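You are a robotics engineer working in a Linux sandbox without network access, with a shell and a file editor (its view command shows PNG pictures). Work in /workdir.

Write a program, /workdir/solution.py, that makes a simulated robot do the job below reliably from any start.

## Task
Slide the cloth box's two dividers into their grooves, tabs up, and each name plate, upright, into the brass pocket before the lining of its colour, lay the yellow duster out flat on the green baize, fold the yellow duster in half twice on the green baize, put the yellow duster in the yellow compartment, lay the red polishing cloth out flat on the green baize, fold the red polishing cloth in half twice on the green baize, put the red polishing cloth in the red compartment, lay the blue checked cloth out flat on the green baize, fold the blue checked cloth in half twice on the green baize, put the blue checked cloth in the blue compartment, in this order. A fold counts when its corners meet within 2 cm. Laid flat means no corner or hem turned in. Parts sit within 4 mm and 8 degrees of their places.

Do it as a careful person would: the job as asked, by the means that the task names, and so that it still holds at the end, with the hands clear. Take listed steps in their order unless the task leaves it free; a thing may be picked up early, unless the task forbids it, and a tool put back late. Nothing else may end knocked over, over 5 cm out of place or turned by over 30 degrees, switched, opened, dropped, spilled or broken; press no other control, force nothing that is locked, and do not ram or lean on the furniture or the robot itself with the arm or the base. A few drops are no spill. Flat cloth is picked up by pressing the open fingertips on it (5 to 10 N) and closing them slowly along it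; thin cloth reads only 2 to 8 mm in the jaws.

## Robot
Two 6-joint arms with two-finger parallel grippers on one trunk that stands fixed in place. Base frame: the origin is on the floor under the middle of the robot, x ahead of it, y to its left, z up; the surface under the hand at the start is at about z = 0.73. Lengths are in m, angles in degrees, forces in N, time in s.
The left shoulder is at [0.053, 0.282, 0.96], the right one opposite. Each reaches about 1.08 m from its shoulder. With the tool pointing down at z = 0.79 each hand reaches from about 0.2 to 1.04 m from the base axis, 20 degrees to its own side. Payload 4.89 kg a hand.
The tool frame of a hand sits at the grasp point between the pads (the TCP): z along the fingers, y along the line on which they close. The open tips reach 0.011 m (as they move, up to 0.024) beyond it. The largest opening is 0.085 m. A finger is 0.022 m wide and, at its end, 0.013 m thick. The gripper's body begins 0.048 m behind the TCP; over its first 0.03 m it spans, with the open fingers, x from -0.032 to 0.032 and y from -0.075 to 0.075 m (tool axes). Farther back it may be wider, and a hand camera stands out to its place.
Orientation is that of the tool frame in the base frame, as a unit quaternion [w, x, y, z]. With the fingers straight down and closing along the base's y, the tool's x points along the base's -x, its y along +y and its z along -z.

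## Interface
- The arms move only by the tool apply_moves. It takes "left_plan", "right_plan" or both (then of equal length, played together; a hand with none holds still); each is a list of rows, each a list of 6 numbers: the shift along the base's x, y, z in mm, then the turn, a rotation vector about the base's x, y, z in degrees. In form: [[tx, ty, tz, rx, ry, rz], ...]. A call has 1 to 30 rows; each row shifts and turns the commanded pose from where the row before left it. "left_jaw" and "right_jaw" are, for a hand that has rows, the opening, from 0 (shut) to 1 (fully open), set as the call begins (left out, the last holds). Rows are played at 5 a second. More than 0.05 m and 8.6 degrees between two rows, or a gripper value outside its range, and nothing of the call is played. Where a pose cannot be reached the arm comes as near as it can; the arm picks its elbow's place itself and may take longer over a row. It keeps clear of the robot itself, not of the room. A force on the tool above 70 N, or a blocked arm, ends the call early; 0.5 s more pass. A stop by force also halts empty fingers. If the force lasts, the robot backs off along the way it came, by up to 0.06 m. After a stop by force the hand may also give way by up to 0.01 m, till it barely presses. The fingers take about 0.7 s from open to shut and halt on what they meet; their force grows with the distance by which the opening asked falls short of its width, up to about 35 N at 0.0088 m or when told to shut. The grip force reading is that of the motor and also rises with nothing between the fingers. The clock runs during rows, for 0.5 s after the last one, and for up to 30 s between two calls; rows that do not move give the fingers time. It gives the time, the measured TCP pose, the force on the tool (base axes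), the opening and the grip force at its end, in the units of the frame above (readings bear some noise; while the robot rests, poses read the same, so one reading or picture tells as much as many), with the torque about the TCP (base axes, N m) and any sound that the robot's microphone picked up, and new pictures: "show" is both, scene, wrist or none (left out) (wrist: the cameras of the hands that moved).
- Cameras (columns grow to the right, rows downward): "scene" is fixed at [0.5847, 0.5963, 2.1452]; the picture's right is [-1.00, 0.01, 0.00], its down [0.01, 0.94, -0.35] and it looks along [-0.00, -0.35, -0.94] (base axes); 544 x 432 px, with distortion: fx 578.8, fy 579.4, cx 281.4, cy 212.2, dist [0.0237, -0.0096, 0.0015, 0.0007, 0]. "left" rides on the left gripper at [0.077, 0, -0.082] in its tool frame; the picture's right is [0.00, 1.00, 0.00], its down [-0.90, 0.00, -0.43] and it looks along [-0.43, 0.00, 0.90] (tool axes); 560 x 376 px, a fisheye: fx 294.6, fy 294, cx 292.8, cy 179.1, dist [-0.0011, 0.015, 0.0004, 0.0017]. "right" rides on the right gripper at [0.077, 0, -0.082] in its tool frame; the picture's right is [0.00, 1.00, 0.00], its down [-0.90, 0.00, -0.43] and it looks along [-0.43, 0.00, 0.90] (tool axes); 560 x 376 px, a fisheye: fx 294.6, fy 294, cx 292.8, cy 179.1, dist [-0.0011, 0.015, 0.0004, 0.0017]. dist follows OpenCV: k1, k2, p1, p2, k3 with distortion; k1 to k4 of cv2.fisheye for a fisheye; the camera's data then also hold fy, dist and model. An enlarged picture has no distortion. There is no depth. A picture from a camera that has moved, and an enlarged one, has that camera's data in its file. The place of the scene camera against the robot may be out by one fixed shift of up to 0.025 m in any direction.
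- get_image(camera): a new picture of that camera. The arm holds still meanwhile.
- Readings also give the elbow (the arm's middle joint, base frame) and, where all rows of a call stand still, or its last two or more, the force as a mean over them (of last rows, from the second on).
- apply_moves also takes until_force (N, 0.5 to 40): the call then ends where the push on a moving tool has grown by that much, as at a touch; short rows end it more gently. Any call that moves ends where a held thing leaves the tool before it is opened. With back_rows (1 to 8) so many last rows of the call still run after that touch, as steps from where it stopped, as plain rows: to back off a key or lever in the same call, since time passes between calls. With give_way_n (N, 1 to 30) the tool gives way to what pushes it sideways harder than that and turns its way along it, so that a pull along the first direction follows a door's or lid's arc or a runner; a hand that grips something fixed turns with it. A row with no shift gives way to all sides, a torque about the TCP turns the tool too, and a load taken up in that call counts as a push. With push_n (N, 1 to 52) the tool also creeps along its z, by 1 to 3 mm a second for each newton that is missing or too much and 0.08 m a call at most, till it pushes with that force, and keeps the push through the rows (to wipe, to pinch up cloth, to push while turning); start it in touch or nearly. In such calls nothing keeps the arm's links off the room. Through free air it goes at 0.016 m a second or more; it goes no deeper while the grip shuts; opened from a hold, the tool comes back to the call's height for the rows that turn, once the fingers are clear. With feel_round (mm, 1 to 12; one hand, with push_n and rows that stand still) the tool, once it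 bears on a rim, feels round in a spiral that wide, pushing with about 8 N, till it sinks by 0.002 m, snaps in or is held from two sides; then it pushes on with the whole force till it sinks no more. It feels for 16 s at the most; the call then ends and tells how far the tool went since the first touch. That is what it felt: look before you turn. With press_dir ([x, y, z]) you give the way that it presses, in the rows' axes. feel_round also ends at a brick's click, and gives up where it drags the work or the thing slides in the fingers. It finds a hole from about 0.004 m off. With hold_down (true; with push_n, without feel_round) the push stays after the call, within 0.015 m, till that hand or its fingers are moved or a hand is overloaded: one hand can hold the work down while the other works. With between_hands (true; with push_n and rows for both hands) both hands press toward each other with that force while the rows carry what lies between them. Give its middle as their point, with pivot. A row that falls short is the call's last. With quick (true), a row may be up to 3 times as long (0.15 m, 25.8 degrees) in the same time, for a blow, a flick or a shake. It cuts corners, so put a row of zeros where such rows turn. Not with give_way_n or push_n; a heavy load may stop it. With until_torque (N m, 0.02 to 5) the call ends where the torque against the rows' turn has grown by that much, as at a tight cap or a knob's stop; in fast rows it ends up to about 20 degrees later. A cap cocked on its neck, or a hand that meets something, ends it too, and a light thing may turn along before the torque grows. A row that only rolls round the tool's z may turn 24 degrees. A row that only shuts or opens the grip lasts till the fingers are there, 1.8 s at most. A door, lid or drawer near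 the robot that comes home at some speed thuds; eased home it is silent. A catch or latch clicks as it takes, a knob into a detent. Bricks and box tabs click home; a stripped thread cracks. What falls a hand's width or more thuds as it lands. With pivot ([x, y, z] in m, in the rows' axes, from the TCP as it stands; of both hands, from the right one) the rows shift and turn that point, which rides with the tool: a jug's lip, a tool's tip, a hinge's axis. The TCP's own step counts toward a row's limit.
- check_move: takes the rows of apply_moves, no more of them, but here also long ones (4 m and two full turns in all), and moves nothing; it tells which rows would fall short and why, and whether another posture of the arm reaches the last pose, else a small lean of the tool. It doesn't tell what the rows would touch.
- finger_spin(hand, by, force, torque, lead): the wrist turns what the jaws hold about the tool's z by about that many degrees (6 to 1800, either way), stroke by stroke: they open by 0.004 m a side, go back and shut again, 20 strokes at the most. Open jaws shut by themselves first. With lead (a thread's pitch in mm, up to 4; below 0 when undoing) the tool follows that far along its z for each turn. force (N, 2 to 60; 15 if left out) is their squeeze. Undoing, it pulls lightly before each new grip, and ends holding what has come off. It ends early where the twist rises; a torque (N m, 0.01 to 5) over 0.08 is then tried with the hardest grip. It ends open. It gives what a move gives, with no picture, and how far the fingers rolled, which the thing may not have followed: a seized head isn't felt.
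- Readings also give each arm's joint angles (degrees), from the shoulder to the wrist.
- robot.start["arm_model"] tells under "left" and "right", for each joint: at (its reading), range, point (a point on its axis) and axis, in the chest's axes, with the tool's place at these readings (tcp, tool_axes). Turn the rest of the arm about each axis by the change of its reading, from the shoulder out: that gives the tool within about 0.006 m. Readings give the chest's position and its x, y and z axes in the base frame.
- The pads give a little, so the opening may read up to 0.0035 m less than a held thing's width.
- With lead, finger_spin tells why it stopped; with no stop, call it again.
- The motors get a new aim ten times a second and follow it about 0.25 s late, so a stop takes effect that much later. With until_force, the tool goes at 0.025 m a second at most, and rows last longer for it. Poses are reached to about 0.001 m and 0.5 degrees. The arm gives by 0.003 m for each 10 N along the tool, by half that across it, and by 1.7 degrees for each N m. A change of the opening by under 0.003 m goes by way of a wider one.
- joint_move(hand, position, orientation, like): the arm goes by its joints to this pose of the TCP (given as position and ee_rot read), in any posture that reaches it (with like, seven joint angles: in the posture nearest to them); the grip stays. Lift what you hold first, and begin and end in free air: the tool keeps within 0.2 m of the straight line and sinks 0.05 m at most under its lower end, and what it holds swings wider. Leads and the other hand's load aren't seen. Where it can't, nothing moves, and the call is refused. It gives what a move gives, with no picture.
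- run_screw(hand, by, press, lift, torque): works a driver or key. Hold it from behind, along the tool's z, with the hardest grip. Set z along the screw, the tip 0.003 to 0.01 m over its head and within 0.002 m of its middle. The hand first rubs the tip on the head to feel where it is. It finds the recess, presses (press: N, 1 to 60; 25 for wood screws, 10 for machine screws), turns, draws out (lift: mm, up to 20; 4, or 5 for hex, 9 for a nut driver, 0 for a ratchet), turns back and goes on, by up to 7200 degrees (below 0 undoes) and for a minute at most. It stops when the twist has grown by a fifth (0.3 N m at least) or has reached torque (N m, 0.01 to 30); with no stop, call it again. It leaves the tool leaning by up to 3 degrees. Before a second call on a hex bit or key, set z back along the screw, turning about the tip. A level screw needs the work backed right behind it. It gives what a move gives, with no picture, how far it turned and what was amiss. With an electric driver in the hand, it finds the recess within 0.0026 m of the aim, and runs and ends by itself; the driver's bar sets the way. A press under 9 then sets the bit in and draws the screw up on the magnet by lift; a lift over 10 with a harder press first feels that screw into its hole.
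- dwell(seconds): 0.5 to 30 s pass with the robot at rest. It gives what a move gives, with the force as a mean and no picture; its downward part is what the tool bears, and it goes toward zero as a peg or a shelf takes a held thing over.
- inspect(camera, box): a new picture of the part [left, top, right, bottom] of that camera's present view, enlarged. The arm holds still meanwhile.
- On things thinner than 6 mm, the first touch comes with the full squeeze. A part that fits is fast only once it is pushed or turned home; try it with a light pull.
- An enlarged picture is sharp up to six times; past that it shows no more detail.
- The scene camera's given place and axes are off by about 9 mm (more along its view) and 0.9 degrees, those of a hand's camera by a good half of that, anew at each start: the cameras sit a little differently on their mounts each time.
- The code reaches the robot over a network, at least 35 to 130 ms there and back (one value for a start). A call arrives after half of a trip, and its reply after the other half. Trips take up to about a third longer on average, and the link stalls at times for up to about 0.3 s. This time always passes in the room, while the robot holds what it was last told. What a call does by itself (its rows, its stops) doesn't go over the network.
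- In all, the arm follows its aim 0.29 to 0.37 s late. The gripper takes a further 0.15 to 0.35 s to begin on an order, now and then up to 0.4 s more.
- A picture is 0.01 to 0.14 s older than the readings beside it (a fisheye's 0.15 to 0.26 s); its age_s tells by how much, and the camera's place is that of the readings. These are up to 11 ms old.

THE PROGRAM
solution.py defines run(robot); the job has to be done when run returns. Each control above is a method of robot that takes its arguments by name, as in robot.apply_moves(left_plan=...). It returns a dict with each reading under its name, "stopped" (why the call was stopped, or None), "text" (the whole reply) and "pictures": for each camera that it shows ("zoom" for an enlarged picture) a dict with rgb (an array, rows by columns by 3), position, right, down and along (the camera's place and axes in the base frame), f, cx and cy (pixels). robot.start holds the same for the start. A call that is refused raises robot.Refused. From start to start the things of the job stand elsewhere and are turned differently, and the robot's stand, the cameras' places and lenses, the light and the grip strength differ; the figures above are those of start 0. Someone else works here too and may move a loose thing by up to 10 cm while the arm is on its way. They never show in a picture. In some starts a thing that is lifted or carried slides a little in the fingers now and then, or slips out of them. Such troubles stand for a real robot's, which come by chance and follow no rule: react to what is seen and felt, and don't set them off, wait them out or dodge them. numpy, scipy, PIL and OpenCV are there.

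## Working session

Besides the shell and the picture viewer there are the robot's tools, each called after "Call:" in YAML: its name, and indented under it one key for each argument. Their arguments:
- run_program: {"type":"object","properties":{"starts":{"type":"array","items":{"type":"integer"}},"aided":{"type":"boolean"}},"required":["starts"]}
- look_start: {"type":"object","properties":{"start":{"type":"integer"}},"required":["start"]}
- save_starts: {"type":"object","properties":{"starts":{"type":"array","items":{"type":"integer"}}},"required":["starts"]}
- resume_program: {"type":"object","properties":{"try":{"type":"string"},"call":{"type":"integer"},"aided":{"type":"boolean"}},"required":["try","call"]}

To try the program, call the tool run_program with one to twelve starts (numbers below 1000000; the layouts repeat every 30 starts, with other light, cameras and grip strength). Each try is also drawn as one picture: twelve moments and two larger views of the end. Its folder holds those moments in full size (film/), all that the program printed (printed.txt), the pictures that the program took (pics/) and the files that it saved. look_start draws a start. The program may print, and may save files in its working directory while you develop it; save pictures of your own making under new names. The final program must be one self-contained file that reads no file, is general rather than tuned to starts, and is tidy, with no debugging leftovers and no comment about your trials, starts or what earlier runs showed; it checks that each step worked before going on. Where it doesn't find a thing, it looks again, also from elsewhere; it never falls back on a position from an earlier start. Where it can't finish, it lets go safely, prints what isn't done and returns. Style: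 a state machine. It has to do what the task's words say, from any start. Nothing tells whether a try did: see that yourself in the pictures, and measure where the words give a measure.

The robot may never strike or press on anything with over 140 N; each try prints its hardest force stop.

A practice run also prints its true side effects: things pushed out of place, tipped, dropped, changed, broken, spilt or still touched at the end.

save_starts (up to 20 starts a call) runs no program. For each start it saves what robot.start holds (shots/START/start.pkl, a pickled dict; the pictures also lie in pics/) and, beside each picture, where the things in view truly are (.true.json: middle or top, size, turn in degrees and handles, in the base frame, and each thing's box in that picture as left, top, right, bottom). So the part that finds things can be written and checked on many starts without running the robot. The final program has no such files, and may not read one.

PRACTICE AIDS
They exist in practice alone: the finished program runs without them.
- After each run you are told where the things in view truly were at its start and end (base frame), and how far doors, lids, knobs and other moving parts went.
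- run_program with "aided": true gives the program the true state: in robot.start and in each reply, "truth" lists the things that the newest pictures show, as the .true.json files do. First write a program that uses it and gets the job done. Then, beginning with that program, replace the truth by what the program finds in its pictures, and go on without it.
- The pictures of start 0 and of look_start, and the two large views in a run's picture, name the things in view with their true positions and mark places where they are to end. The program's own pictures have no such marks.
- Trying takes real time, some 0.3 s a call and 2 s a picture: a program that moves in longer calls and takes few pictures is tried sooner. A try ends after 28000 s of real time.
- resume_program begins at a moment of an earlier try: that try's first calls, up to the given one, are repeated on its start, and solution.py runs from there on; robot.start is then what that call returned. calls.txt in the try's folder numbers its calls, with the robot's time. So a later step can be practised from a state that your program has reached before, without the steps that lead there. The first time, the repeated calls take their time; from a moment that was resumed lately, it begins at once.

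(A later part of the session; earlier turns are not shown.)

```bash
cd /workdir; for s in 2 9 11 17 26 70; do echo "== $s"; cut -c1-170 runs/031_start$s/log.txt | head -60; done
```

```text
== 2
[c0 t0 r1] STATE SURVEY first divider
[c0 t0 r2] check every row is in reach
[c1 t2 r4]   mv  L5 [0.5278 0.0943 1.1155] F[-1.25, -0.93, 0.95] T[0.02, 0.01, -0.02] w85.5 R5 [ 0.5272 -0.2179  1.1136] F[-0.73, 0.89, 0.14] T[-0.05, -0.01, 0.0] w85.2 e
[c2 t2 r8]   look left
[c3 t2 r12]   look right
[c3 t2 r12] check every row is in reach
[c4 t4 r14]   mv  L6 [0.5295 0.3474 1.1134] F[0.04, 1.36, -0.03] T[0.02, -0.03, -0.02] w85.5 R6 [ 0.5279 -0.4651  1.1142] F[0.1, -1.29, 0.13] T[0.0, 0.0, -0.03] w85.2 err
[c5 t4 r17]   look left
[c6 t4 r20]   look right
[c6 t4 r24] search cloth box 0.72 [ 0.8326 -0.1396  0.7302] -87.99999999999999 ('off', [-4.4, -0.8, 0.2], 0.0, 0)
[c6 t4 r25] fit cloth box True [-2.1867  3.8131  0.677 ] [106. 164.] 0.6 0.75 ('off', [-0.7, 1.4, 0.2], 0.7, 0)
[c6 t4 r26] search slotted block 0.89 [ 0.7646 -0.5036  0.7302] 1.0 ('off', [-1.4, 1.4, 0.2], -2.0, 0)
[c6 t4 r27] fit slotted block True [ 1.1987 -0.0366  2.78  ] [42. 31.] 0.55 0.89 ('off', [-0.2, 1.4, 0.2], 0.8, 0)
[c6 t4 r29] search plate block 0.85 [ 0.5246 -0.4716  0.7302] 76.0 ('off', [2.6, 1.4, 0.2], 0.0, 0)
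[c6 t4 r29] fit plate block True [-2.3174  1.8445  0.2129] [38. 52.] 0.5 0.83 ('off', [0.2, -0.4, 0.2], 0.2, 0)
[c6 t4 r35] check every row is in reach
[c7 t14 r38]   mv  L8 [0.4842 0.499  0.9813] F[0.33, 0.57, -0.61] T[0.0, 0.0, 0.04] w85.5 R8 [ 0.8338 -0.2343  0.9449] F[1.26, 0.72, 0.24] T[-0.01, 0.0, -0.01] w85.2 errl
[c8 t14 r42]   look right
[c9 t15 r44]   mv  R5 [ 0.8342 -0.0391  0.9478] F[-0.05, 1.04, 0.36] T[0.01, -0.03, -0.02] w85.2 errr[ 0.8 -1.8  0.8] {'quick': True} 
[c10 t15 r47]   look right
[c10 t15 r48] fit cloth box True [1.6719 0.6864 0.013 ] [345. 381.] 0.83 0.98 ('off', [0.1, -0.2, 0.2], 0.7, 0)
[c10 t15 r49] cloths [array([0.4909, 0.3557]), array([0.7702, 0.3286]), array([ 0.5521, -0.3317])]
[c10 t15 r49] STATE NEXT blue checked cloth
[c10 t15 r49] STATE FETCH blue checked cloth
[c11 t19 r53]   mv  R7 [ 0.5319 -0.2564  0.9833] F[-1.39, -1.24, -0.28] T[0.03, 0.0, -0.03] w85.2 errr[-0.7  5.3 -1.4] {'quick': True} 
[c12 t19 r57]   look right
[c13 t21 r59]   mv  R4 [ 0.5314 -0.4041  0.9853] F[-0.29, -1.3, 0.1] T[-0.03, -0.01, 0.0] w85.2 errr[-1.2 -2.4  0.6] {'quick': True} 
[c14 t21 r61]   look right
[c15 t23 r64]   mv  R6 [ 0.6642 -0.3376  0.8555] F[0.6, 1.1, -0.7] T[0.01, 0.04, -0.06] w44.1 errr[-1.7 -0.9  2.2] {'quick': True} 
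[c16 t25 r71]   mv  R3 [ 0.6676 -0.3352  0.7793] F[0.0, -0.4, -0.1] T[0.0, -0.02, 0.01] w44.1 errr[1.7 1.5 1. ]  
[c17 t27 r83]   mv  R7 [ 0.6683 -0.3354  0.7541] F[-0.3, 0.6, 2.2] T[-0.01, 0.05, -0.05] w44.1 {'until_force': 4} ["stopped in row 7 (right hand): the force on the tool c
[c18 t28 r87]   mv  R2 [ 0.6684 -0.3354  0.7538] F[-0.71, -0.28, 5.11] T[-0.01, 0.08, -0.03] w44.1 {'push_n': 7} 
[c19 t30 r94]   mv  R2 [ 0.6629 -0.3353  0.7553] F[0.4, -1.8, 8.9] T[-0.07, 0.13, 0.0] w32.7 {'push_n': 7} 
[c20 t31 r99]   mv  R2 [ 0.6575 -0.335   0.7561] F[0.0, -1.1, 7.6] T[-0.06, 0.14, 0.03] w21.2 {'push_n': 7} 
[c21 t32 r107]   mv  R2 [ 0.6518 -0.3351  0.7562] F[0.6, -0.3, 5.2] T[0.01, 0.08, 0.02] w11.1 {'push_n': 7} 
[c22 t34 r115]   mv  R2 [ 0.6469 -0.3351  0.7563] F[0.5, -1.3, 4.9] T[-0.06, 0.05, 0.01] w4.3 {'push_n': 7} 
[c23 t35 r123]   mv  R2 [ 0.6447 -0.3357  0.8127] F[-0.1, 0.5, -0.5] T[0.0, 0.01, -0.01] w3.9  
[c24 t42 r159]   mv  R30 [0.5464 0.0223 0.8013] F[-0.7, 1.0, -0.3] T[0.03, -0.01, -0.01] w3.9 errr[ -0.5 -68.1  31.1]  
[c25 t43 r167]   mv  R2 [0.5474 0.0904 0.7694] F[-1.0, 0.1, 0.4] T[-0.02, 0.0, 0.01] w3.9  
[c26 t44 r173]   mv  R1 [0.5472 0.0913 0.7694] F[-0.13, -0.03, 0.07] T[-0.02, 0.01, 0.0] w20.2  
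[c27 t45 r176]   mv  R1 [0.547  0.1214 0.771 ] F[-0.4, 0.3, -0.4] T[0.0, -0.02, -0.01] w20.2  
[c28 t46 r178]   mv  R2 [0.5487 0.1213 0.8528] F[-0.1, -0.8, -0.4] T[-0.01, 0.06, -0.04] w20.2  
[c28 t46 r178] STATE SPREAD blue checked cloth
[c28 t46 r179] check every row is in reach
[c29 t50 r182]   mv  L16 [0.5697 0.035  1.0215] F[0.3, -1.18, 0.44] T[-0.02, 0.01, -0.02] w85.5 R16 [ 0.5652 -0.1541  1.0224] F[-0.17, -0.5, 0.13] T[0.03, -0.03, 0.01] w8
[c30 t50 r185]   look left
[c31 t50 r188]   look right
[c31 t50 r189] fit cloth box True [-1.8363  0.036  -0.3376] [181. 106.] 0.69 0.83 ('off', [0.0, 1.7, 0.2], 0.4, 0)
[c31 t50 r190] open? 0.0255 [0.084  0.2846 0.0494 0.2853] [0.0162 0.0095 0.0035 0.0038] 0.071 [-0.0629  0.0171]
[c31 t50 r191] check every row is in reach
[c31 t50 r191] hold span [ 0.5457 -0.0212  0.     86.3289  0.2738  0.    ] False
[c32 t54 r193]   mv  L4 [0.5537 0.1145 0.8405] F[-0.2, -0.2, -0.6] T[0.0, -0.01, -0.01] w44.3 R4 [ 0.5392 -0.1566  0.8444] F[0.2, 0.6, 0.5] T[0.0, -0.02, -0.04] w45.0 err
[c33 t56 r196]   mv  L4 [0.5539 0.1167 0.7561] F[0.2, 0.2, 0.3] T[-0.02, 0.01, -0.01] w44.3 R4 [ 0.5381 -0.1584  0.753 ] F[0.5, 0.1, 6.7] T[0.02, 0.19, 0.0] w45.0 errl[-0
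[c34 t57 r199]   mv  L2 [0.5541 0.1165 0.7534] F[-0.42, 0.0, 2.64] T[-0.05, -0.1, 0.02] w44.3 R2 [ 0.5383 -0.1584  0.7529] F[0.03, -0.45, 7.3] T[0.03, 0.26, 0.01] w44.7 {
[c35 t58 r203]   mv  L2 [0.5541 0.1167 0.7531] F[-0.59, -0.92, 6.12] T[-0.11, -0.18, -0.04] w44.3 R2 [ 0.5381 -0.1584  0.753 ] F[0.07, 0.02, 6.63] T[0.05, 0.17, -0.02] w4
[c36 t60 r212]   mv  L2 [0.5558 0.1163 0.7575] F[3.63, -1.63, 9.58] T[-0.11, -0.11, 0.04] w3.1 R2 [ 0.5378 -0.1581  0.7555] F[-1.93, -0.07, 7.14] T[0.11, 0.14, 0.0] w1.8 
[c37 t62 r224]   mv  L5 [0.5493 0.1071 0.9505] F[0.1, -0.1, -0.6] T[0.0, 0.03, 0.01] w2.5 R5 [ 0.5317 -0.149   0.9481] F[0.7, -1.1, 0.5] T[0.01, 0.06, 0.02] w1.8 errl[-4.
[c38 t63 r237]   mv  L5 [0.4603 0.0673 1.0443] F[-0.83, -0.05, 0.63] T[-0.02, -0.03, 0.01] w2.5 R5 [ 0.4639 -0.1887  1.0462] F[-0.99, -0.4, 0.44] T[0.01, 0.01, 0.01] w1.8
[c39 t66 r258]   mv  L20 [0.4586 0.1041 1.0447] F[0.1, -1.5, -0.2] T[-0.04, -0.03, 0.0] w2.5 R20 [ 0.4631 -0.2235  1.0478] F[-0.1, 2.7, 1.2] T[0.01, 0.02, 0.01] w2.3 {'un
[c39 t66 r258] taut 0.2738336222559341 0.321424033396957
== 9
[c0 t0 r1] STATE SURVEY first divider
[c0 t0 r1] check every row is in reach
[c1 t2 r3]   mv  L5 [0.5255 0.2003 1.1124] F[-0.38, -0.66, 0.99] T[0.04, -0.01, -0.02] w85.3 R5 [ 0.5296 -0.1202  1.1133] F[-1.04, 1.35, 0.8] T[-0.04, 0.02, 0.02] w84.9 e
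[c2 t2 r6]   look left
[c3 t2 r8]   look right
[c3 t2 r8] check every row is in reach
[c4 t4 r10]   mv  L6 [0.5292 0.4389 1.1149] F[0.24, 1.12, 0.04] T[-0.01, 0.0, 0.0] w85.3 R6 [ 0.5268 -0.3569  1.1131] F[0.05, -1.53, 0.02] T[0.03, -0.02, 0.01] w84.9 errl
[c5 t4 r13]   look left
[c6 t4 r15]   look right
[c6 t4 r20] search cloth box 0.75 [ 0.8449 -0.0552  0.7302] -90.00000000000001 ('off', [-6.1, 0.8, 0.2], 0.0, 0)
[c6 t4 r20] fit cloth box True [ 0.8961  5.0452 -0.0446] [137. 162.] 0.6 0.7 ('off', [-1.1, -0.1, 0.2], -0.0, 0)
[c6 t4 r22] search slotted block 0.85 [ 0.7369 -0.3912  0.7302] 176.0 ('off', [-4.1, -1.2, 0.2], -2.0, 0)
[c6 t4 r23] fit slotted block True [-3.3475 -1.3825  1.5289] [62. 34.] 0.63 0.84 ('off', [-0.7, -0.1, 0.2], -0.5, 0)
[c6 t4 r26] search plate block 0.86 [ 0.4969 -0.3752  0.7302] -100.0 ('off', [1.9, 4.8, 0.2], -1.0, 0)
[c6 t4 r28] fit plate block True [ 3.1433 -2.3421  1.3286] [40. 43.] 0.5 0.91 ('off', [-0.9, 2.1, 0.2], 0.3, 0)
[c6 t4 r34] check every row is in reach
[c7 t15 r37]   mv  L8 [0.4889 0.501  0.9815] F[-0.06, 0.03, -0.77] T[-0.03, -0.01, -0.02] w85.3 R8 [ 0.8469 -0.1594  0.9475] F[0.85, 0.36, 0.24] T[0.0, 0.02, 0.01] w84.9 
[c8 t15 r39]   look right
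[c9 t17 r41]   mv  R5 [0.8266 0.0377 0.9452] F[0.09, 1.26, 0.27] T[0.0, -0.04, 0.0] w84.9 errr[-2.7  4.2 -0.4] {'quick': True} 
[c10 t17 r43]   look right
[c10 t17 r44] fit cloth box True [ 0.0961  0.9495 -0.1282] [328. 342.] 0.79 0.97 ('off', [-0.1, -0.2, 0.2], -0.2, 0)
[c10 t17 r45] cloths [array([0.5493, 0.4095]), array([0.7941, 0.4339]), array([ 0.5447, -0.2198])]
[c10 t17 r45] STATE NEXT yellow duster
[c10 t17 r45] STATE FETCH yellow duster
[c10 t17 r47] check every row is in reach
[c11 t22 r50]   mv  R10 [ 0.4899 -0.501   0.9807] F[-0.68, -1.19, -0.02] T[-0.01, 0.01, -0.02] w84.9 L10 [0.5297 0.4801 0.9842] F[0.31, 0.28, -0.28] T[-0.04, 0.01, 0.02] 
[c12 t22 r52]   look left
[c13 t24 r53]   mv  L4 [0.528  0.3392 0.9876] F[0.43, -1.8, -0.12] T[0.0, 0.03, 0.01] w85.3 errl[-1.9 -0.3  2.9] {'quick': True} 
[c14 t24 r55]   look left
[c15 t26 r59]   mv  L2 [0.5543 0.3132 0.8505] F[-1.1, -0.4, -0.5] T[0.04, -0.01, 0.0] w44.1 errl[ 1.6 -0.5 -2.8] {'quick': True} 
[c16 t28 r62]   mv  L3 [0.5534 0.313  0.7776] F[-1.3, 1.3, 0.7] T[0.01, -0.01, -0.01] w44.1 errl[ 0.7 -0.7 -0.7]  
[c17 t30 r69]   mv  L7 [0.5537 0.3148 0.7558] F[0.7, -0.2, 2.2] T[0.05, -0.03, 0.01] w44.4 {'until_force': 4} ["stopped in row 7 (left hand): the force on the tool change
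[c18 t31 r74]   mv  L2 [0.554  0.3144 0.7548] F[0.19, 0.05, 3.36] T[0.15, 0.0, 0.07] w44.4 {'push_n': 7} 
[c19 t32 r79]   mv  L2 [0.5538 0.3206 0.7557] F[-1.6, 0.9, 11.5] T[0.29, 0.05, 0.04] w33.5 {'push_n': 7} 
[c20 t34 r86]   mv  L2 [0.5535 0.326  0.7572] F[0.9, 1.0, 8.2] T[0.18, 0.01, -0.01] w22.5 {'push_n': 7} 
[c21 t36 r92]   mv  L2 [0.5532 0.3315 0.7577] F[0.1, -0.5, 7.8] T[0.12, -0.01, 0.0] w12.4 {'push_n': 7} 
[c22 t37 r100]   mv  L2 [0.5525 0.3358 0.7579] F[-0.2, -1.9, 7.1] T[0.01, 0.08, 0.04] w3.5 {'push_n': 7} 
[c23 t38 r106]   mv  L2 [0.5523 0.3371 0.8152] F[-0.3, 1.0, -0.3] T[0.0, 0.05, 0.03] w3.2  
[c24 t44 r132]   mv  L23 [ 0.5478 -0.109   0.7692] F[0.2, -0.6, -0.5] T[0.0, 0.02, 0.02] w3.2 errl[ 0.5  0.2 -1. ]  
[c25 t45 r136]   mv  L1 [ 0.5481 -0.1097  0.7683] F[-0.16, 0.18, -0.02] T[0.0, 0.03, 0.01] w20.4  
[c26 t46 r139]   mv  L1 [ 0.5476 -0.1389  0.769 ] F[-0.1, -1.0, -0.1] T[0.0, -0.01, -0.02] w20.4  
[c27 t47 r142]   mv  L2 [ 0.5474 -0.1374  0.8491] F[0.2, -0.3, -0.5] T[-0.03, 0.02, -0.02] w20.4  
[c27 t47 r142] STATE SPREAD yellow duster
[c27 t47 r142] check every row is in reach
[c28 t51 r145]   mv  L14 [0.5648 0.1329 1.0273] F[-0.06, 0.85, 0.02] T[-0.01, 0.01, 0.02] w85.2 R14 [ 0.5669 -0.0539  1.0238] F[0.2, 1.54, 0.76] T[0.0, -0.03, 0.01] w84.9
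[c29 t51 r152]   look left
[c30 t51 r157]   look right
[c30 t51 r157] fit cloth box True [-0.0226 -0.4938  0.0696] [192. 118.] 0.76 0.82 ('off', [-0.6, -0.2, 0.2], -0.1, 0)
[c30 t51 r158] open? 0.0277 [0.0522 0.3071 0.0855 0.3007] [0.0068 0.0099 0.0171 0.0119] 0.0668 [-0.0443  0.004 ]
[c30 t51 r160] check every row is in reach
[c30 t51 r160] hold span [ 0.5858  0.0217  0.     74.7551  0.2907  0.    ] False
[c31 t55 r162]   mv  L4 [0.6272 0.1614 0.8409] F[0.4, -0.5, -0.2] T[-0.03, 0.0, 0.0] w44.0 R4 [ 0.5438 -0.1191  0.839 ] F[-0.1, 0.5, 0.0] T[0.0, -0.01, 0.02] w44.5 errl[ 
[c32 t56 r166]   mv  L4 [0.6247 0.1631 0.7535] F[-1.2, 0.2, 5.2] T[-0.06, -0.02, -0.04] w44.0 R4 [ 0.5505 -0.1182  0.7551] F[0.3, 0.3, 0.2] T[0.03, 0.01, -0.02] w44.5 err
[c33 t58 r171]   mv  L2 [0.6246 0.1631 0.7534] F[-0.79, 0.35, 5.66] T[-0.05, -0.03, -0.01] w44.0 R2 [ 0.5502 -0.1185  0.7534] F[-0.3, -0.61, 5.45] T[0.02, 0.22, 0.07] w45
[c34 t63 r202]   mv  L2 [0.625  0.163  0.7557] F[0.22, -1.13, 6.45] T[-0.05, -0.06, 0.02] w3.0 R2 [ 0.5493 -0.1184  0.756 ] F[-2.19, 0.1, 6.64] T[-0.02, 0.13, 0.0] w4.1 {
[c35 t65 r217]   mv  L5 [0.6226 0.1501 0.951 ] F[-0.5, 0.6, 0.3] T[0.01, 0.04, -0.01] w3.0 R5 [ 0.5499 -0.1048  0.9512] F[0.1, -0.2, -1.1] T[-0.01, 0.02, 0.01] w3.5 errl[
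[c36 t67 r226]   mv  L6 [0.456  0.1778 1.0451] F[-0.92, -0.17, 0.23] T[0.02, -0.01, -0.02] w3.0 R6 [ 0.4574 -0.0972  1.0434] F[-0.58, -0.21, 0.28] T[0.02, 0.01, 0.0] w3.5
[c37 t70 r236]   mv  L20 [0.4561 0.2174 1.045 ] F[0.2, -1.4, -0.4] T[-0.06, -0.03, 0.01] w3.0 R20 [ 0.458  -0.1376  1.0447] F[0.0, 1.7, 0.0] T[0.05, 0.02, -0.03] w3.5 {'u
[c37 t70 r236] taut 0.290657576153678 0.3489360386700197
[c38 t73 r253]   mv  L13 [0.6552 0.2146 0.7664] F[0.1, -1.2, 0.0] T[0.01, -0.01, 0.0] w3.0 R13 [ 0.656  -0.1337  0.7639] F[-1.1, 1.5, 0.5] T[-0.01, -0.02, -0.02] w3.5 err
== 11
[c0 t0 r2] STATE SURVEY first divider
[c0 t0 r3] check every row is in reach
[c1 t2 r5]   mv  L5 [0.4262 0.0978 1.1133] F[-1.52, -0.46, 0.13] T[-0.02, -0.02, 0.0] w85.1 R5 [ 0.4287 -0.2217  1.1153] F[-2.03, 0.34, 0.2] T[-0.03, -0.01, 0.01] w85.1 e
[c2 t2 r8]   look left
[c3 t2 r11]   look right
[c3 t2 r11] check every row is in reach
[c4 t4 r13]   mv  L6 [0.4278 0.3426 1.1136] F[-0.01, 1.3, -0.15] T[0.03, -0.01, -0.05] w85.1 R6 [ 0.4268 -0.4608  1.114 ] F[-0.33, -1.41, 0.03] T[0.0, 0.0, 0.04] w85.1 er
[c5 t4 r16]   look left
[c6 t4 r18]   look right
[c6 t4 r26] search cloth box 0.77 [ 0.729  -0.144   0.7303] -89.00000000000003 ('off', [-5.0, -0.1, 0.3], -0.0, 0)
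[c6 t4 r28] fit cloth box True [-0.0089  3.794   0.1998] [164. 138.] 0.54 0.74 ('off', [-1.2, -0.1, 0.3], 0.2, 0)
[c6 t4 r30] search slotted block 0.86 [ 0.621  -0.492   0.7303] 2.0 ('off', [-4.0, -1.0, 0.3], -1.0, 0)
[c6 t4 r32] fit slotted block True [2.9316 1.2678 1.5584] [55. 36.] 0.55 0.86 ('off', [-1.1, 0.4, 0.3], 0.6, 0)
[c6 t4 r34] search plate block 0.83 [ 0.405  -0.46    0.7303] 106.0 ('off', [2.0, 1.0, 0.3], -1.0, 0)
[c6 t4 r35] fit plate block True [0.2588 1.7808 0.7503] [37. 85.] 0.69 0.85 ('off', [0.2, 0.7, 0.3], -0.2, 0)
[c6 t4 r41] check every row is in reach
[c7 t15 r43]   mv  L8 [0.4485 0.5144 0.982 ] F[0.52, 0.93, -0.41] T[0.03, 0.04, 0.02] w85.1 R8 [ 0.7281 -0.2424  0.9472] F[1.34, 0.76, -0.04] T[0.0, 0.02, 0.01] w85.1 err
[c8 t15 r46]   look right
[c9 t16 r48]   mv  R5 [ 0.7323 -0.0394  0.9482] F[0.16, 1.19, 0.44] T[0.0, -0.02, -0.01] w85.1 errr[2.5 4.5 1.1] {'quick': True} 
[c10 t16 r51]   look right
[c10 t16 r51] fit cloth box True [0.2041 0.8246 0.088 ] [284. 355.] 0.73 0.98 ('off', [-0.4, -0.3, 0.3], 0.3, 0)
[c10 t16 r53] cloths [array([0.4313, 0.3582]), array([0.6686, 0.2439]), array([ 0.442 , -0.3352])]
[c10 t16 r53] STATE NEXT blue checked cloth
[c10 t16 r53] STATE FETCH blue checked cloth
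[c11 t20 r57]   mv  R7 [ 0.4189 -0.27    0.9823] F[-1.63, -1.14, -0.08] T[-0.01, 0.02, -0.01] w85.1 errr[-3.6 -4.8 -2.5] {'quick': True} 
[c12 t20 r60]   look right
[c13 t22 r62]   mv  R4 [ 0.4244 -0.4059  0.9836] F[0.29, -1.79, 0.12] T[0.01, 0.03, 0.01] w85.1 errr[ 1.9 -0.7 -1.2] {'quick': True} 
[c14 t22 r65]   look right
[c15 t24 r69]   mv  R5 [ 0.5554 -0.3476  0.8549] F[-0.9, -0.6, 1.0] T[0.01, 0.03, 0.02] w43.6 errr[0.4 3.6 1.5] {'quick': True} 
[c16 t26 r74]   mv  R3 [ 0.5561 -0.3527  0.7788] F[-0.1, -0.2, -0.8] T[-0.03, -0.01, 0.0] w43.6 errr[ 1.1 -1.5  0.4]  
[c17 t28 r93]   mv  R7 [ 0.5565 -0.3528  0.7549] F[0.0, -0.3, 2.4] T[0.0, 0.07, 0.04] w43.9 {'until_force': 4} ["stopped in row 7 (right hand): the force on the tool chan
[c18 t29 r97]   mv  R2 [ 0.5562 -0.3529  0.7544] F[0.33, 0.48, 3.72] T[-0.02, 0.15, 0.0] w43.9 {'push_n': 7} 
[c19 t30 r103]   mv  R2 [ 0.5505 -0.3519  0.7556] F[-0.3, -0.4, 10.4] T[-0.05, 0.2, 0.01] w31.8 {'push_n': 7} 
[c20 t31 r108]   mv  R2 [ 0.5458 -0.3512  0.7564] F[0.3, -1.0, 7.1] T[-0.04, 0.07, -0.01] w21.7 {'push_n': 7} 
[c21 t33 r117]   mv  R2 [ 0.5405 -0.3507  0.7569] F[0.5, -0.8, 9.3] T[-0.06, -0.02, 0.0] w10.2 {'push_n': 7} 
[c22 t35 r129]   mv  R2 [ 0.5352 -0.3503  0.7569] F[1.3, 0.6, 7.8] T[-0.09, -0.02, 0.01] w2.6 {'push_n': 7} 
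[c23 t36 r137]   mv  R2 [ 0.5327 -0.3503  0.8136] F[-0.6, -0.3, 0.4] T[-0.01, -0.01, 0.02] w2.2  
< truncated lines 161-218 >
...v  L2 [0.9139 0.1603 0.7572] F[-0.2, 0.7, 8.9] T[0.12, 0.09, 0.0] w32.9 {'push_n': 7} 
[c20 t33 r83]   mv  L2 [0.9091 0.1635 0.7581] F[-2.0, 1.0, 9.9] T[0.14, 0.11, 0.06] w21.1 {'push_n': 7} 
[c21 t34 r91]   mv  L2 [0.905  0.1666 0.7588] F[0.5, 0.8, 8.3] T[0.07, 0.02, 0.0] w12.4 {'push_n': 7} 
[c22 t36 r100]   mv  L2 [0.9008 0.169  0.759 ] F[1.8, -1.1, 6.9] T[0.04, -0.03, 0.01] w5.2 {'push_n': 7} 
[c23 t37 r106]   mv  L2 [0.8973 0.1683 0.8172] F[-0.5, 0.0, -0.2] T[-0.01, 0.0, 0.02] w5.0  
[c24 t44 r134]   mv  L28 [ 0.6022 -0.2573  0.7701] F[-0.5, 0.2, 0.4] T[0.01, 0.0, 0.04] w5.0 errl[4.5 2.2 0.1]  
[c25 t45 r139]   mv  L1 [ 0.6021 -0.2574  0.77  ] F[0.14, 0.01, 0.02] T[-0.02, 0.03, -0.02] w19.7  
[c26 t46 r143]   mv  L1 [ 0.5996 -0.2855  0.769 ] F[-0.2, 0.5, 0.1] T[0.0, 0.02, 0.01] w19.7  
[c27 t47 r146]   mv  L2 [ 0.6008 -0.2864  0.8488] F[0.0, -0.1, -0.1] T[0.05, 0.04, -0.01] w19.7  
[c27 t47 r146] STATE SPREAD red polishing cloth
[c27 t47 r147] check every row is in reach
[c28 t51 r150]   mv  L14 [ 0.6168 -0.0138  1.0214] F[0.22, 1.11, 0.04] T[0.0, 0.0, 0.0] w85.2 R14 [ 0.6175 -0.197   1.0217] F[0.21, 1.3, 0.45] T[0.04, 0.03, -0.02] w85.3 
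[c29 t51 r154]   look left
[c30 t51 r157]   look right
[c30 t51 r158] fit cloth box True [ 1.8282 -0.015  -0.1701] [172. 111.] 0.69 0.82 ('off', [-0.4, -0.7, 0.0], -0.3, 0)
[c30 t51 r159] open? 0.0301 [0.0821 0.3125 0.0705 0.3075] [0.023  0.0107 0.0151 0.0162] 0.0622 [-0.0357  0.0054]
[c30 t51 r160] check every row is in reach
[c30 t51 r160] hold leg [ 0.6842 -0.1178  0.     70.7793  0.1951  0.    ] False
[c31 t55 r163]   mv  L4 [ 0.7148 -0.03    0.8383] F[-0.6, 0.3, -0.3] T[0.0, 0.0, -0.05] w44.3 R4 [ 0.6506 -0.2122  0.8414] F[0.2, 0.4, -0.5] T[0.02, 0.02, -0.02] w44.0 er
[c32 t56 r166]   mv  L4 [ 0.7174 -0.0247  0.7559] F[0.9, -0.1, -0.4] T[0.01, -0.03, 0.03] w44.3 R4 [ 0.6543 -0.2141  0.755 ] F[0.1, -0.3, 2.2] T[0.05, 0.02, 0.03] w44.0 e
[c33 t58 r172]   mv  L2 [ 0.7177 -0.0248  0.7539] F[-0.14, 0.81, 5.14] T[0.0, 0.25, -0.04] w45.1 R2 [ 0.6545 -0.2142  0.7546] F[-0.08, -0.13, 4.28] T[0.05, 0.14, 0.02] w4
[c34 t59 r188]   mv  L2 [ 0.717  -0.0253  0.7565] F[-2.82, 0.95, 7.55] T[-0.01, 0.09, 0.0] w2.6 R2 [ 0.6549 -0.2137  0.7563] F[0.06, 0.1, 7.04] T[0.04, 0.05, -0.01] w2.1 
[c35 t61 r204]   mv  L5 [ 0.7118 -0.0336  0.9483] F[-0.4, -0.2, 0.7] T[-0.02, 0.02, -0.02] w2.6 R5 [ 0.6565 -0.2017  0.9491] F[-0.3, -0.3, 0.1] T[-0.04, 0.01, 0.05] w2.1 
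[c36 t63 r220]   mv  L7 [ 0.5084 -0.0207  1.049 ] F[-0.91, -0.14, -0.16] T[0.04, 0.01, -0.01] w2.6 R7 [ 0.5063 -0.1944  1.0448] F[-0.7, 0.12, 0.6] T[-0.03, 0.02, 0.0] w1.
[c37 t65 r238]   mv  L20 [0.5088 0.0009 1.0469] F[0.2, -2.0, -0.2] T[0.0, 0.0, -0.06] w2.6 R20 [ 0.5059 -0.2197  1.0457] F[1.1, 1.4, 0.0] T[0.03, 0.01, 0.02] w1.6 {'until
[c37 t65 r238] taut 0.19507306101245456 0.21441422951261035
[c38 t69 r270]   mv  L14 [ 0.7251 -0.0027  0.7623] F[-0.9, -0.3, 0.7] T[-0.03, 0.0, -0.02] w2.6 R14 [ 0.7224 -0.2168  0.7642] F[0.0, 0.1, 2.1] T[0.01, 0.04, -0.04] w2.7 e
== 26
[c0 t0 r1] STATE SURVEY first divider
[c0 t0 r1] check every row is in reach
[c1 t2 r3]   mv  L5 [ 0.5286 -0.0984  1.1144] F[-1.06, -0.84, 0.72] T[0.03, 0.0, -0.04] w85.2 R5 [ 0.5266 -0.418   1.1132] F[-0.87, 0.81, 0.77] T[-0.03, -0.01, -0.02] w85
[c2 t2 r8]   look left
[c3 t2 r10]   look right
[c3 t2 r10] check every row is in reach
[c4 t4 r12]   mv  L6 [0.531  0.1352 1.1129] F[-0.21, 1.32, -0.6] T[-0.02, -0.02, -0.02] w85.2 R6 [ 0.5278 -0.664   1.1149] F[0.02, -1.19, 0.35] T[-0.04, 0.02, -0.02] w85.
[c5 t4 r14]   look left
[c6 t4 r16]   look right
[c6 t4 r24] search cloth box 0.77 [ 0.8331 -0.3325  0.7301] -93.00000000000003 ('off', [-1.9, 1.9, 0.1], -0.0, 0)
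[c6 t4 r25] fit cloth box True [2.0595 1.5003 0.3498] [165. 151.] 0.6 0.74 ('off', [-0.5, -0.3, 0.1], 0.3, 0)
[c6 t4 r27] search slotted block 0.88 [ 0.7491 -0.7005  0.7301] 176.0 ('off', [-0.9, 0.5, 0.1], -1.0, 0)
[c6 t4 r27] fit slotted block True [-0.713   0.8435  1.0662] [58. 36.] 0.63 0.88 ('off', [-0.3, -0.4, 0.1], 0.1, 0)
[c6 t4 r29] search plate block 0.82 [ 0.5251 -0.6605  0.7301] -64.99999999999999 ('off', [2.1, 0.5, 0.1], -3.0, 0)
[c6 t4 r29] fit plate block True [ 0.4401 -2.0964  2.8753] [28. 89.] 0.65 0.86 ('off', [0.4, -0.8, 0.1], -0.1, 0)
[c6 t4 r34] check every row is in reach
[c7 t14 r37]   mv  L8 [0.4832 0.5033 0.9771] F[0.01, 1.35, -0.33] T[0.0, 0.01, 0.02] w85.2 R8 [ 0.8332 -0.4387  0.9485] F[1.51, 0.3, -0.13] T[-0.01, -0.01, -0.03] w85.1 e
[c8 t14 r40]   look right
[c9 t16 r41]   mv  R5 [ 0.832  -0.2302  0.9445] F[0.25, 1.15, 0.25] T[-0.01, -0.02, -0.01] w85.1 errr[ 0.5  4.4 -2.4] {'quick': True} 
[c10 t16 r43]   look right
[c10 t16 r44] fit cloth box True [1.0491 0.6021 0.0506] [308. 386.] 0.79 1.0 ('off', [0.0, -1.4, 0.1], 0.4, 0)
[c10 t16 r45] cloths [array([0.4996, 0.0969]), array([0.7733, 0.0954]), array([ 0.5674, -0.5291])]
[c10 t16 r45] STATE NEXT red polishing cloth
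[c10 t16 r45] STATE FETCH red polishing cloth
[c10 t16 r47] check every row is in reach
[c11 t21 r50]   mv  R10 [ 0.4884 -0.7009  0.9845] F[-1.07, -0.97, -0.04] T[-0.02, -0.02, -0.01] w85.1 L10 [0.7563 0.1659 0.9871] F[0.34, -0.74, 0.66] T[0.0, 0.04, 0.03] w
[c12 t21 r52]   look left
[c13 t22 r54]   mv  L4 [0.7545 0.0263 0.9818] F[0.09, -0.81, 0.5] T[-0.03, 0.03, 0.02] w85.2 errl[ 0.7  0.9 -2.8] {'quick': True} 
[c14 t22 r56]   look left
[c15 t25 r59]   mv  L4 [0.8547 0.0049 0.8551] F[-0.8, -0.6, 0.0] T[0.03, 0.03, 0.01] w44.4 errl[ 0.3 -2.6  1.9] {'quick': True} 
[c16 t26 r67]   mv  L3 [0.8531 0.0077 0.7789] F[-0.2, 0.0, -1.0] T[0.02, 0.01, 0.02] w44.4 errl[-1.3  0.2  0.7]  
[c17 t28 r75]   mv  L7 [0.8526 0.0075 0.757 ] F[-0.1, 0.2, 2.4] T[0.07, 0.01, 0.0] w44.4 {'until_force': 4} ["stopped in row 7 (left hand): the force on the tool changed 
[c18 t29 r79]   mv  L2 [0.8527 0.0074 0.7562] F[0.04, -0.21, 3.33] T[0.1, 0.08, 0.04] w44.4 {'push_n': 7} 
[c19 t30 r84]   mv  L2 [0.8488 0.0115 0.7572] F[0.6, 0.4, 7.8] T[0.13, 0.08, 0.02] w31.9 {'push_n': 7} 
[c20 t32 r90]   mv  L2 [0.845  0.0157 0.7579] F[0.3, 1.2, 9.5] T[0.14, 0.06, 0.01] w22.5 {'push_n': 7} 
[c21 t34 r99]   mv  L2 [0.8418 0.0193 0.7587] F[0.2, -1.8, 7.5] T[0.08, -0.02, -0.02] w11.6 {'push_n': 7} 
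[c22 t36 r106]   mv  L2 [0.8383 0.0234 0.7589] F[-1.2, -0.8, 7.9] T[0.05, 0.06, 0.04] w4.0 {'push_n': 7} 
[c23 t37 r112]   mv  L2 [0.8374 0.0257 0.8149] F[0.9, 0.4, 0.7] T[-0.02, 0.03, 0.01] w4.0  
[c24 t43 r145]   mv  L27 [ 0.5467 -0.4119  0.7689] F[1.4, 0.2, 0.4] T[0.02, -0.02, 0.04] w4.0 errl[-0.8 -1.4 -1.2]  
[c25 t45 r156]   mv  L1 [ 0.5469 -0.412   0.7689] F[0.08, 0.12, -0.09] T[-0.02, 0.01, 0.04] w20.0  
[c26 t46 r161]   mv  L1 [ 0.5471 -0.4367  0.7693] F[0.8, -0.4, -0.6] T[0.02, -0.01, -0.01] w20.0  ['left hand out of reach, approached as far as the arm can: row 1 (row 1
[c27 t47 r164]   mv  L2 [ 0.5461 -0.4357  0.8202] F[-0.7, 0.0, -0.5] T[-0.02, 0.01, -0.03] w20.0  ['left hand out of reach, approached as far as the arm can: row 2 (row 2
[c27 t47 r164] STATE SPREAD red polishing cloth
[c27 t47 r164] check every row is in reach
[c28 t50 r168]   mv  L14 [ 0.5686 -0.1628  1.0233] F[-0.74, 1.25, 0.25] T[0.02, 0.04, -0.01] w85.1 R14 [ 0.5691 -0.3568  1.0245] F[0.19, 1.17, 0.55] T[0.01, -0.03, 0.02] 
[c29 t50 r172]   look left
[c30 t50 r176]   look right
[c30 t50 r176] fit cloth box True [-1.539  -0.8459 -0.1744] [226. 116.] 0.81 0.83 ('off', [-0.7, 0.2, 0.1], 0.2, 0)
[c30 t50 r177] open? 0.0311 [0.0849 0.3192 0.0411 0.3187] [0.024  0.0153 0.009  0.0148] 0.0819 [-0.0755  0.0203]
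[c30 t50 r179] check every row is in reach
[c30 t50 r179] hold span [ 0.5709 -0.2915  0.     79.0648  0.2933  0.    ] False
[c31 t54 r181]   mv  L4 [ 0.5961 -0.1485  0.8405] F[-0.3, 0.6, -0.4] T[-0.01, -0.03, 0.0] w43.7 R4 [ 0.5419 -0.4335  0.8392] F[0.5, 0.1, -0.5] T[0.0, -0.03, -0.02] w44.2 
[c32 t56 r184]   mv  L4 [ 0.6004 -0.1468  0.7544] F[-0.8, 0.7, -0.1] T[0.04, -0.02, -0.03] w43.7 R4 [ 0.5435 -0.4363  0.7554] F[-1.0, -0.6, 1.3] T[0.0, -0.01, -0.01] w44.
[c33 t57 r189]   mv  L2 [ 0.6004 -0.1469  0.752 ] F[-0.42, 0.9, 4.02] T[0.04, 0.05, -0.04] w44.5 R2 [ 0.5438 -0.4363  0.7544] F[-0.6, -0.14, 4.59] T[0.06, 0.07, -0.01] w4
[c34 t60 r203]   mv  L2 [ 0.6007 -0.1469  0.7545] F[-1.4, 1.16, 7.5] T[0.05, 0.04, -0.01] w2.3 R2 [ 0.5442 -0.4364  0.7581] F[0.32, 1.0, 9.12] T[-0.02, 0.03, -0.02] w7.8 
[c35 t61 r214]   mv  L5 [ 0.5963 -0.1576  0.9521] F[0.2, -0.7, -0.1] T[0.05, -0.01, 0.0] w2.3 R5 [ 0.544  -0.4289  0.9535] F[-0.2, 0.6, 1.2] T[-0.01, 0.0, 0.0] w6.0 errl[
[c36 t63 r225]   mv  L6 [ 0.4572 -0.1245  1.043 ] F[-1.13, 0.34, 0.06] T[0.0, 0.0, -0.01] w2.3 R6 [ 0.458  -0.3929  1.0439] F[-0.81, 0.44, -0.05] T[0.02, -0.01, -0.03] w4
[c37 t65 r235]   mv  L20 [ 0.4572 -0.0947  1.0431] F[-0.3, -2.0, 0.0] T[-0.06, 0.02, -0.02] w2.3 R20 [ 0.4574 -0.4235  1.0428] F[0.5, 2.2, 0.7] T[0.04, -0.01, -0.01] w4.8
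[c37 t65 r235] taut 0.29330306040074794 0.3228686849447143
[c38 t69 r257]   mv  L13 [ 0.6492 -0.1     0.7649] F[0.7, -1.6, 0.1] T[0.01, 0.0, 0.0] w2.3 R13 [ 0.6489 -0.4224  0.7636] F[-0.9, 1.6, 1.7] T[0.02, 0.08, -0.02] w5.2 errl
== 70
[c0 t0 r2] STATE SURVEY first divider
[c0 t0 r2] check every row is in reach
[c1 t2 r4]   mv  L6 [0.4781 0.2511 1.1149] F[-0.91, -0.91, -0.06] T[0.01, 0.0, 0.01] w85.1 R6 [ 0.4785 -0.0694  1.1143] F[-1.14, 0.81, 0.44] T[-0.03, -0.01, -0.02] w85.2 
[c2 t2 r8]   look left
[c3 t2 r10]   look right
[c3 t2 r11] check every row is in reach
[c4 t4 r13]   mv  L6 [0.4796 0.4902 1.1151] F[-0.43, 1.43, 0.45] T[0.02, 0.01, 0.01] w85.1 R6 [ 0.4783 -0.3105  1.1141] F[-0.07, -1.36, -0.16] T[0.03, 0.0, -0.03] w85.2 e
[c5 t4 r15]   look left
[c6 t4 r18]   look right
[c6 t4 r26] search cloth box 0.65 [0.7912 0.0302 0.7301] -90.00000000000001 ('off', [-4.8, -0.8, 0.1], -1.0, 0)
[c6 t4 r27] fit cloth box True [-0.0556  4.8836  0.9703] [ 97. 149.] 0.6 0.71 ('off', [0.1, -0.9, 0.1], -0.0, 0)
[c6 t4 r29] search slotted block 0.85 [ 0.6512 -0.3018  0.7301] 176.0 ('off', [-3.8, 0.2, 0.1], -1.0, 0)
[c6 t4 r31] fit slotted block True [-3.0794  0.6148  0.5922] [61. 39.] 0.6 0.85 ('off', [-0.8, -0.7, 0.1], -0.4, 0)
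[c6 t4 r33] search plate block 0.9 [ 0.4392 -0.3578  0.7301] 92.0 ('off', [1.2, 3.2, 0.1], 0.0, 0)
[c6 t4 r34] fit plate block True [-0.6385  0.5219 -0.2221] [44. 53.] 0.6 0.93 ('off', [0.7, 2.5, 0.1], -0.2, 0)
[c6 t4 r40] check every row is in reach
[c7 t15 r43]   mv  R9 [ 0.4508 -0.5028  0.9797] F[0.18, -0.54, -0.19] T[0.03, 0.0, 0.03] w85.2 L9 [0.7935 0.1281 0.9447] F[0.83, -0.89, 0.48] T[-0.01, -0.01, -0.01] w85.1
[c8 t15 r45]   look left
[c9 t17 r47]   mv  L5 [ 0.7937 -0.0674  0.9462] F[-0.69, -0.83, 0.52] T[-0.03, 0.01, 0.05] w85.1 errl[ 0.6  2.4 -0.7] {'quick': True} 
[c10 t17 r50]   look left
[c10 t17 r50] fit cloth box True [-0.2198  0.5639  0.0137] [316. 382.] 0.8 1.0 ('off', [0.6, -0.7, 0.1], -0.0, 0)
[c10 t17 r52] cloths [array([0.4607, 0.455 ]), array([0.7562, 0.4881]), array([ 0.4882, -0.1803])]
[c10 t17 r52] STATE NEXT yellow duster
[c10 t17 r52] STATE FETCH yellow duster
[c11 t21 r55]   mv  L10 [0.4404 0.3816 0.9845] F[-1.28, 1.2, -0.22] T[0.0, 0.03, -0.02] w85.1 errl[-0.8 -3.4 -0.1] {'quick': True} 
[c12 t21 r59]   look left
[c13 t23 r60]   mv  L4 [0.4414 0.5254 0.9825] F[-0.34, 1.51, -0.21] T[0.01, 0.0, 0.0] w85.1 errl[ 0.2  0.4 -2.1] {'quick': True} 
[c14 t23 r63]   look left
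[c15 t25 r66]   mv  L3 [0.3949 0.538  0.8541] F[-0.5, 0.2, 0.0] T[-0.02, 0.0, -0.01] w44.4 errl[-0.8 -0.2  0.9] {'quick': True} 
[c16 t27 r69]   mv  L3 [0.3964 0.5399 0.779 ] F[0.3, 0.1, 0.1] T[-0.03, 0.01, 0.01] w44.4 errl[0.7 1.7 0.8]  
[c17 t29 r77]   mv  L7 [0.3956 0.5399 0.7544] F[0.7, 0.0, 1.5] T[-0.02, 0.02, 0.05] w44.4 {'until_force': 4} ["stopped in row 7 (left hand): the force on the tool changed
[c18 t30 r80]   mv  L2 [0.3957 0.5398 0.7542] F[-0.16, -0.89, 4.29] T[0.14, 0.07, 0.02] w44.4 {'push_n': 7} 
[c19 t32 r85]   mv  L2 [0.3991 0.5359 0.755 ] F[-0.8, 0.8, 7.0] T[0.16, 0.1, -0.02] w31.9 {'push_n': 7} 
[c20 t33 r90]   mv  L2 [0.4029 0.5317 0.7557] F[-1.2, 1.4, 8.5] T[0.18, 0.04, 0.0] w21.8 {'push_n': 7} 
[c21 t34 r96]   mv  L2 [0.4062 0.5275 0.7558] F[-1.0, 1.3, 7.1] T[0.08, 0.04, 0.07] w8.9 {'push_n': 7} 
[c22 t35 r104]   mv  L2 [0.4099 0.5222 0.7557] F[-0.6, 0.4, 6.8] T[0.04, 0.03, -0.01] w2.1 {'push_n': 7} 
[c23 t36 r109]   mv  L2 [0.4094 0.522  0.8134] F[0.6, 0.3, 0.4] T[-0.02, -0.02, 0.03] w2.4  
[c24 t42 r138]   mv  L26 [ 0.4968 -0.0603  0.7687] F[0.5, -0.3, 0.3] T[0.03, 0.0, 0.0] w2.4 errl[-0.7 -0.5 -1.4]  
[c25 t44 r145]   mv  L1 [ 0.4971 -0.0602  0.7688] F[-0.03, -0.18, -0.03] T[-0.01, -0.01, -0.01] w20.6  
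[c26 t44 r149]   mv  L1 [ 0.4964 -0.0901  0.7688] F[-0.3, 0.1, 0.6] T[-0.01, -0.01, -0.05] w20.6  
[c27 t46 r151]   mv  L2 [ 0.4978 -0.0906  0.8497] F[0.3, -0.3, 0.2] T[-0.01, 0.03, 0.0] w20.6  
[c27 t46 r151] STATE SPREAD yellow duster
[c27 t46 r151] check every row is in reach
[c28 t48 r155]   mv  L10 [0.5166 0.1852 1.0256] F[-0.18, 0.88, 0.26] T[0.04, 0.0, -0.01] w85.2 R10 [ 0.5187 -0.0044  1.0231] F[0.17, 1.43, 0.35] T[0.0, 0.01, -0.02] w85.2
[c29 t48 r160]   look left
[c30 t48 r163]   look right
[c30 t48 r164] fit cloth box True [-0.4137 -0.39   -0.028 ] [200. 117.] 0.75 0.83 ('off', [0.2, -0.3, 0.1], -0.0, 0)
[c30 t48 r165] open? 0.0243 [0.0567 0.3096 0.0808 0.3206] [0.0118 0.0016 0.0029 0.0311] 0.0453 [-0.0928 -0.012 ]
[c30 t48 r166] check every row is in reach
[c30 t48 r166] hold hem [ 0.4571  0.0493  0.     99.7103  0.2279  0.    ] False
[c31 t52 r168]   mv  L4 [0.437  0.1631 0.8407] F[-0.4, 0.1, 0.4] T[0.03, 0.02, -0.02] w43.5 R4 [ 0.4763 -0.064   0.8426] F[0.9, 0.0, -0.3] T[0.02, 0.01, -0.02] w44.4 errl
[c32 t54 r174]   mv  L4 [0.4401 0.1602 0.756 ] F[-0.5, -0.6, 6.7] T[0.01, -0.15, 0.03] w43.9 R4 [ 0.4761 -0.0623  0.7542] F[-0.9, 0.0, 3.9] T[0.0, -0.11, -0.02] w44.4 err
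[c33 t55 r187]   mv  L2 [0.4413 0.1601 0.7581] F[3.91, -0.57, 8.76] T[-0.02, -0.1, 0.01] w2.8 R2 [ 0.4758 -0.0618  0.7565] F[-0.45, 1.37, 6.94] T[0.01, -0.07, -0.02] w2.2
[c34 t57 r199]   mv  L5 [0.4381 0.1525 0.9509] F[0.2, 0.3, -0.2] T[0.01, 0.02, 0.01] w2.8 R5 [ 0.474  -0.0535  0.9518] F[-0.3, -0.6, 0.1] T[-0.02, -0.04, -0.01] w2.2 errl
[c35 t58 r206]   mv  L5 [0.4072 0.1949 1.0449] F[-0.15, 0.44, 0.36] T[-0.04, -0.01, 0.06] w2.8 R5 [ 0.4077 -0.0149  1.0454] F[-0.77, -0.12, 0.22] T[-0.01, -0.03, 0.08] w2
[c36 t60 r214]   mv  L20 [0.4065 0.2141 1.0446] F[-0.1, -1.4, 0.0] T[-0.07, -0.01, -0.01] w2.8 R20 [ 0.4069 -0.0346  1.0452] F[0.1, 1.8, 0.0] T[0.03, -0.02, 0.04] w2.2 {'
[c36 t60 r214] taut 0.22790979311186665 0.24263168518190573
[c37 t64 r234]   mv  L14 [0.6231 0.2117 0.7646] F[-0.1, -0.7, 0.0] T[-0.01, 0.01, 0.07] w2.8 R14 [ 0.623  -0.0314  0.7634] F[-0.2, 1.2, 1.7] T[0.06, 0.01, 0.02] w2.2 errl
[c38 t65 r240]   mv  L1 [0.6231 0.2118 0.7645] F[-0.21, -0.25, -0.04] T[-0.03, -0.01, -0.03] w17.8 R1 [ 0.6236 -0.0315  0.7636] F[-0.09, 0.46, 0.67] T[0.0, 0.01, -0.01] w
[c39 t67 r244]   mv  L4 [0.654  0.2117 0.7907] F[0.2, -0.3, -0.2] T[-0.03, 0.0, -0.01] w17.8 R4 [ 0.6533 -0.0308  0.7901] F[0.0, 0.5, -0.6] T[0.02, 0.04, 0.02] w18.1 errl
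```

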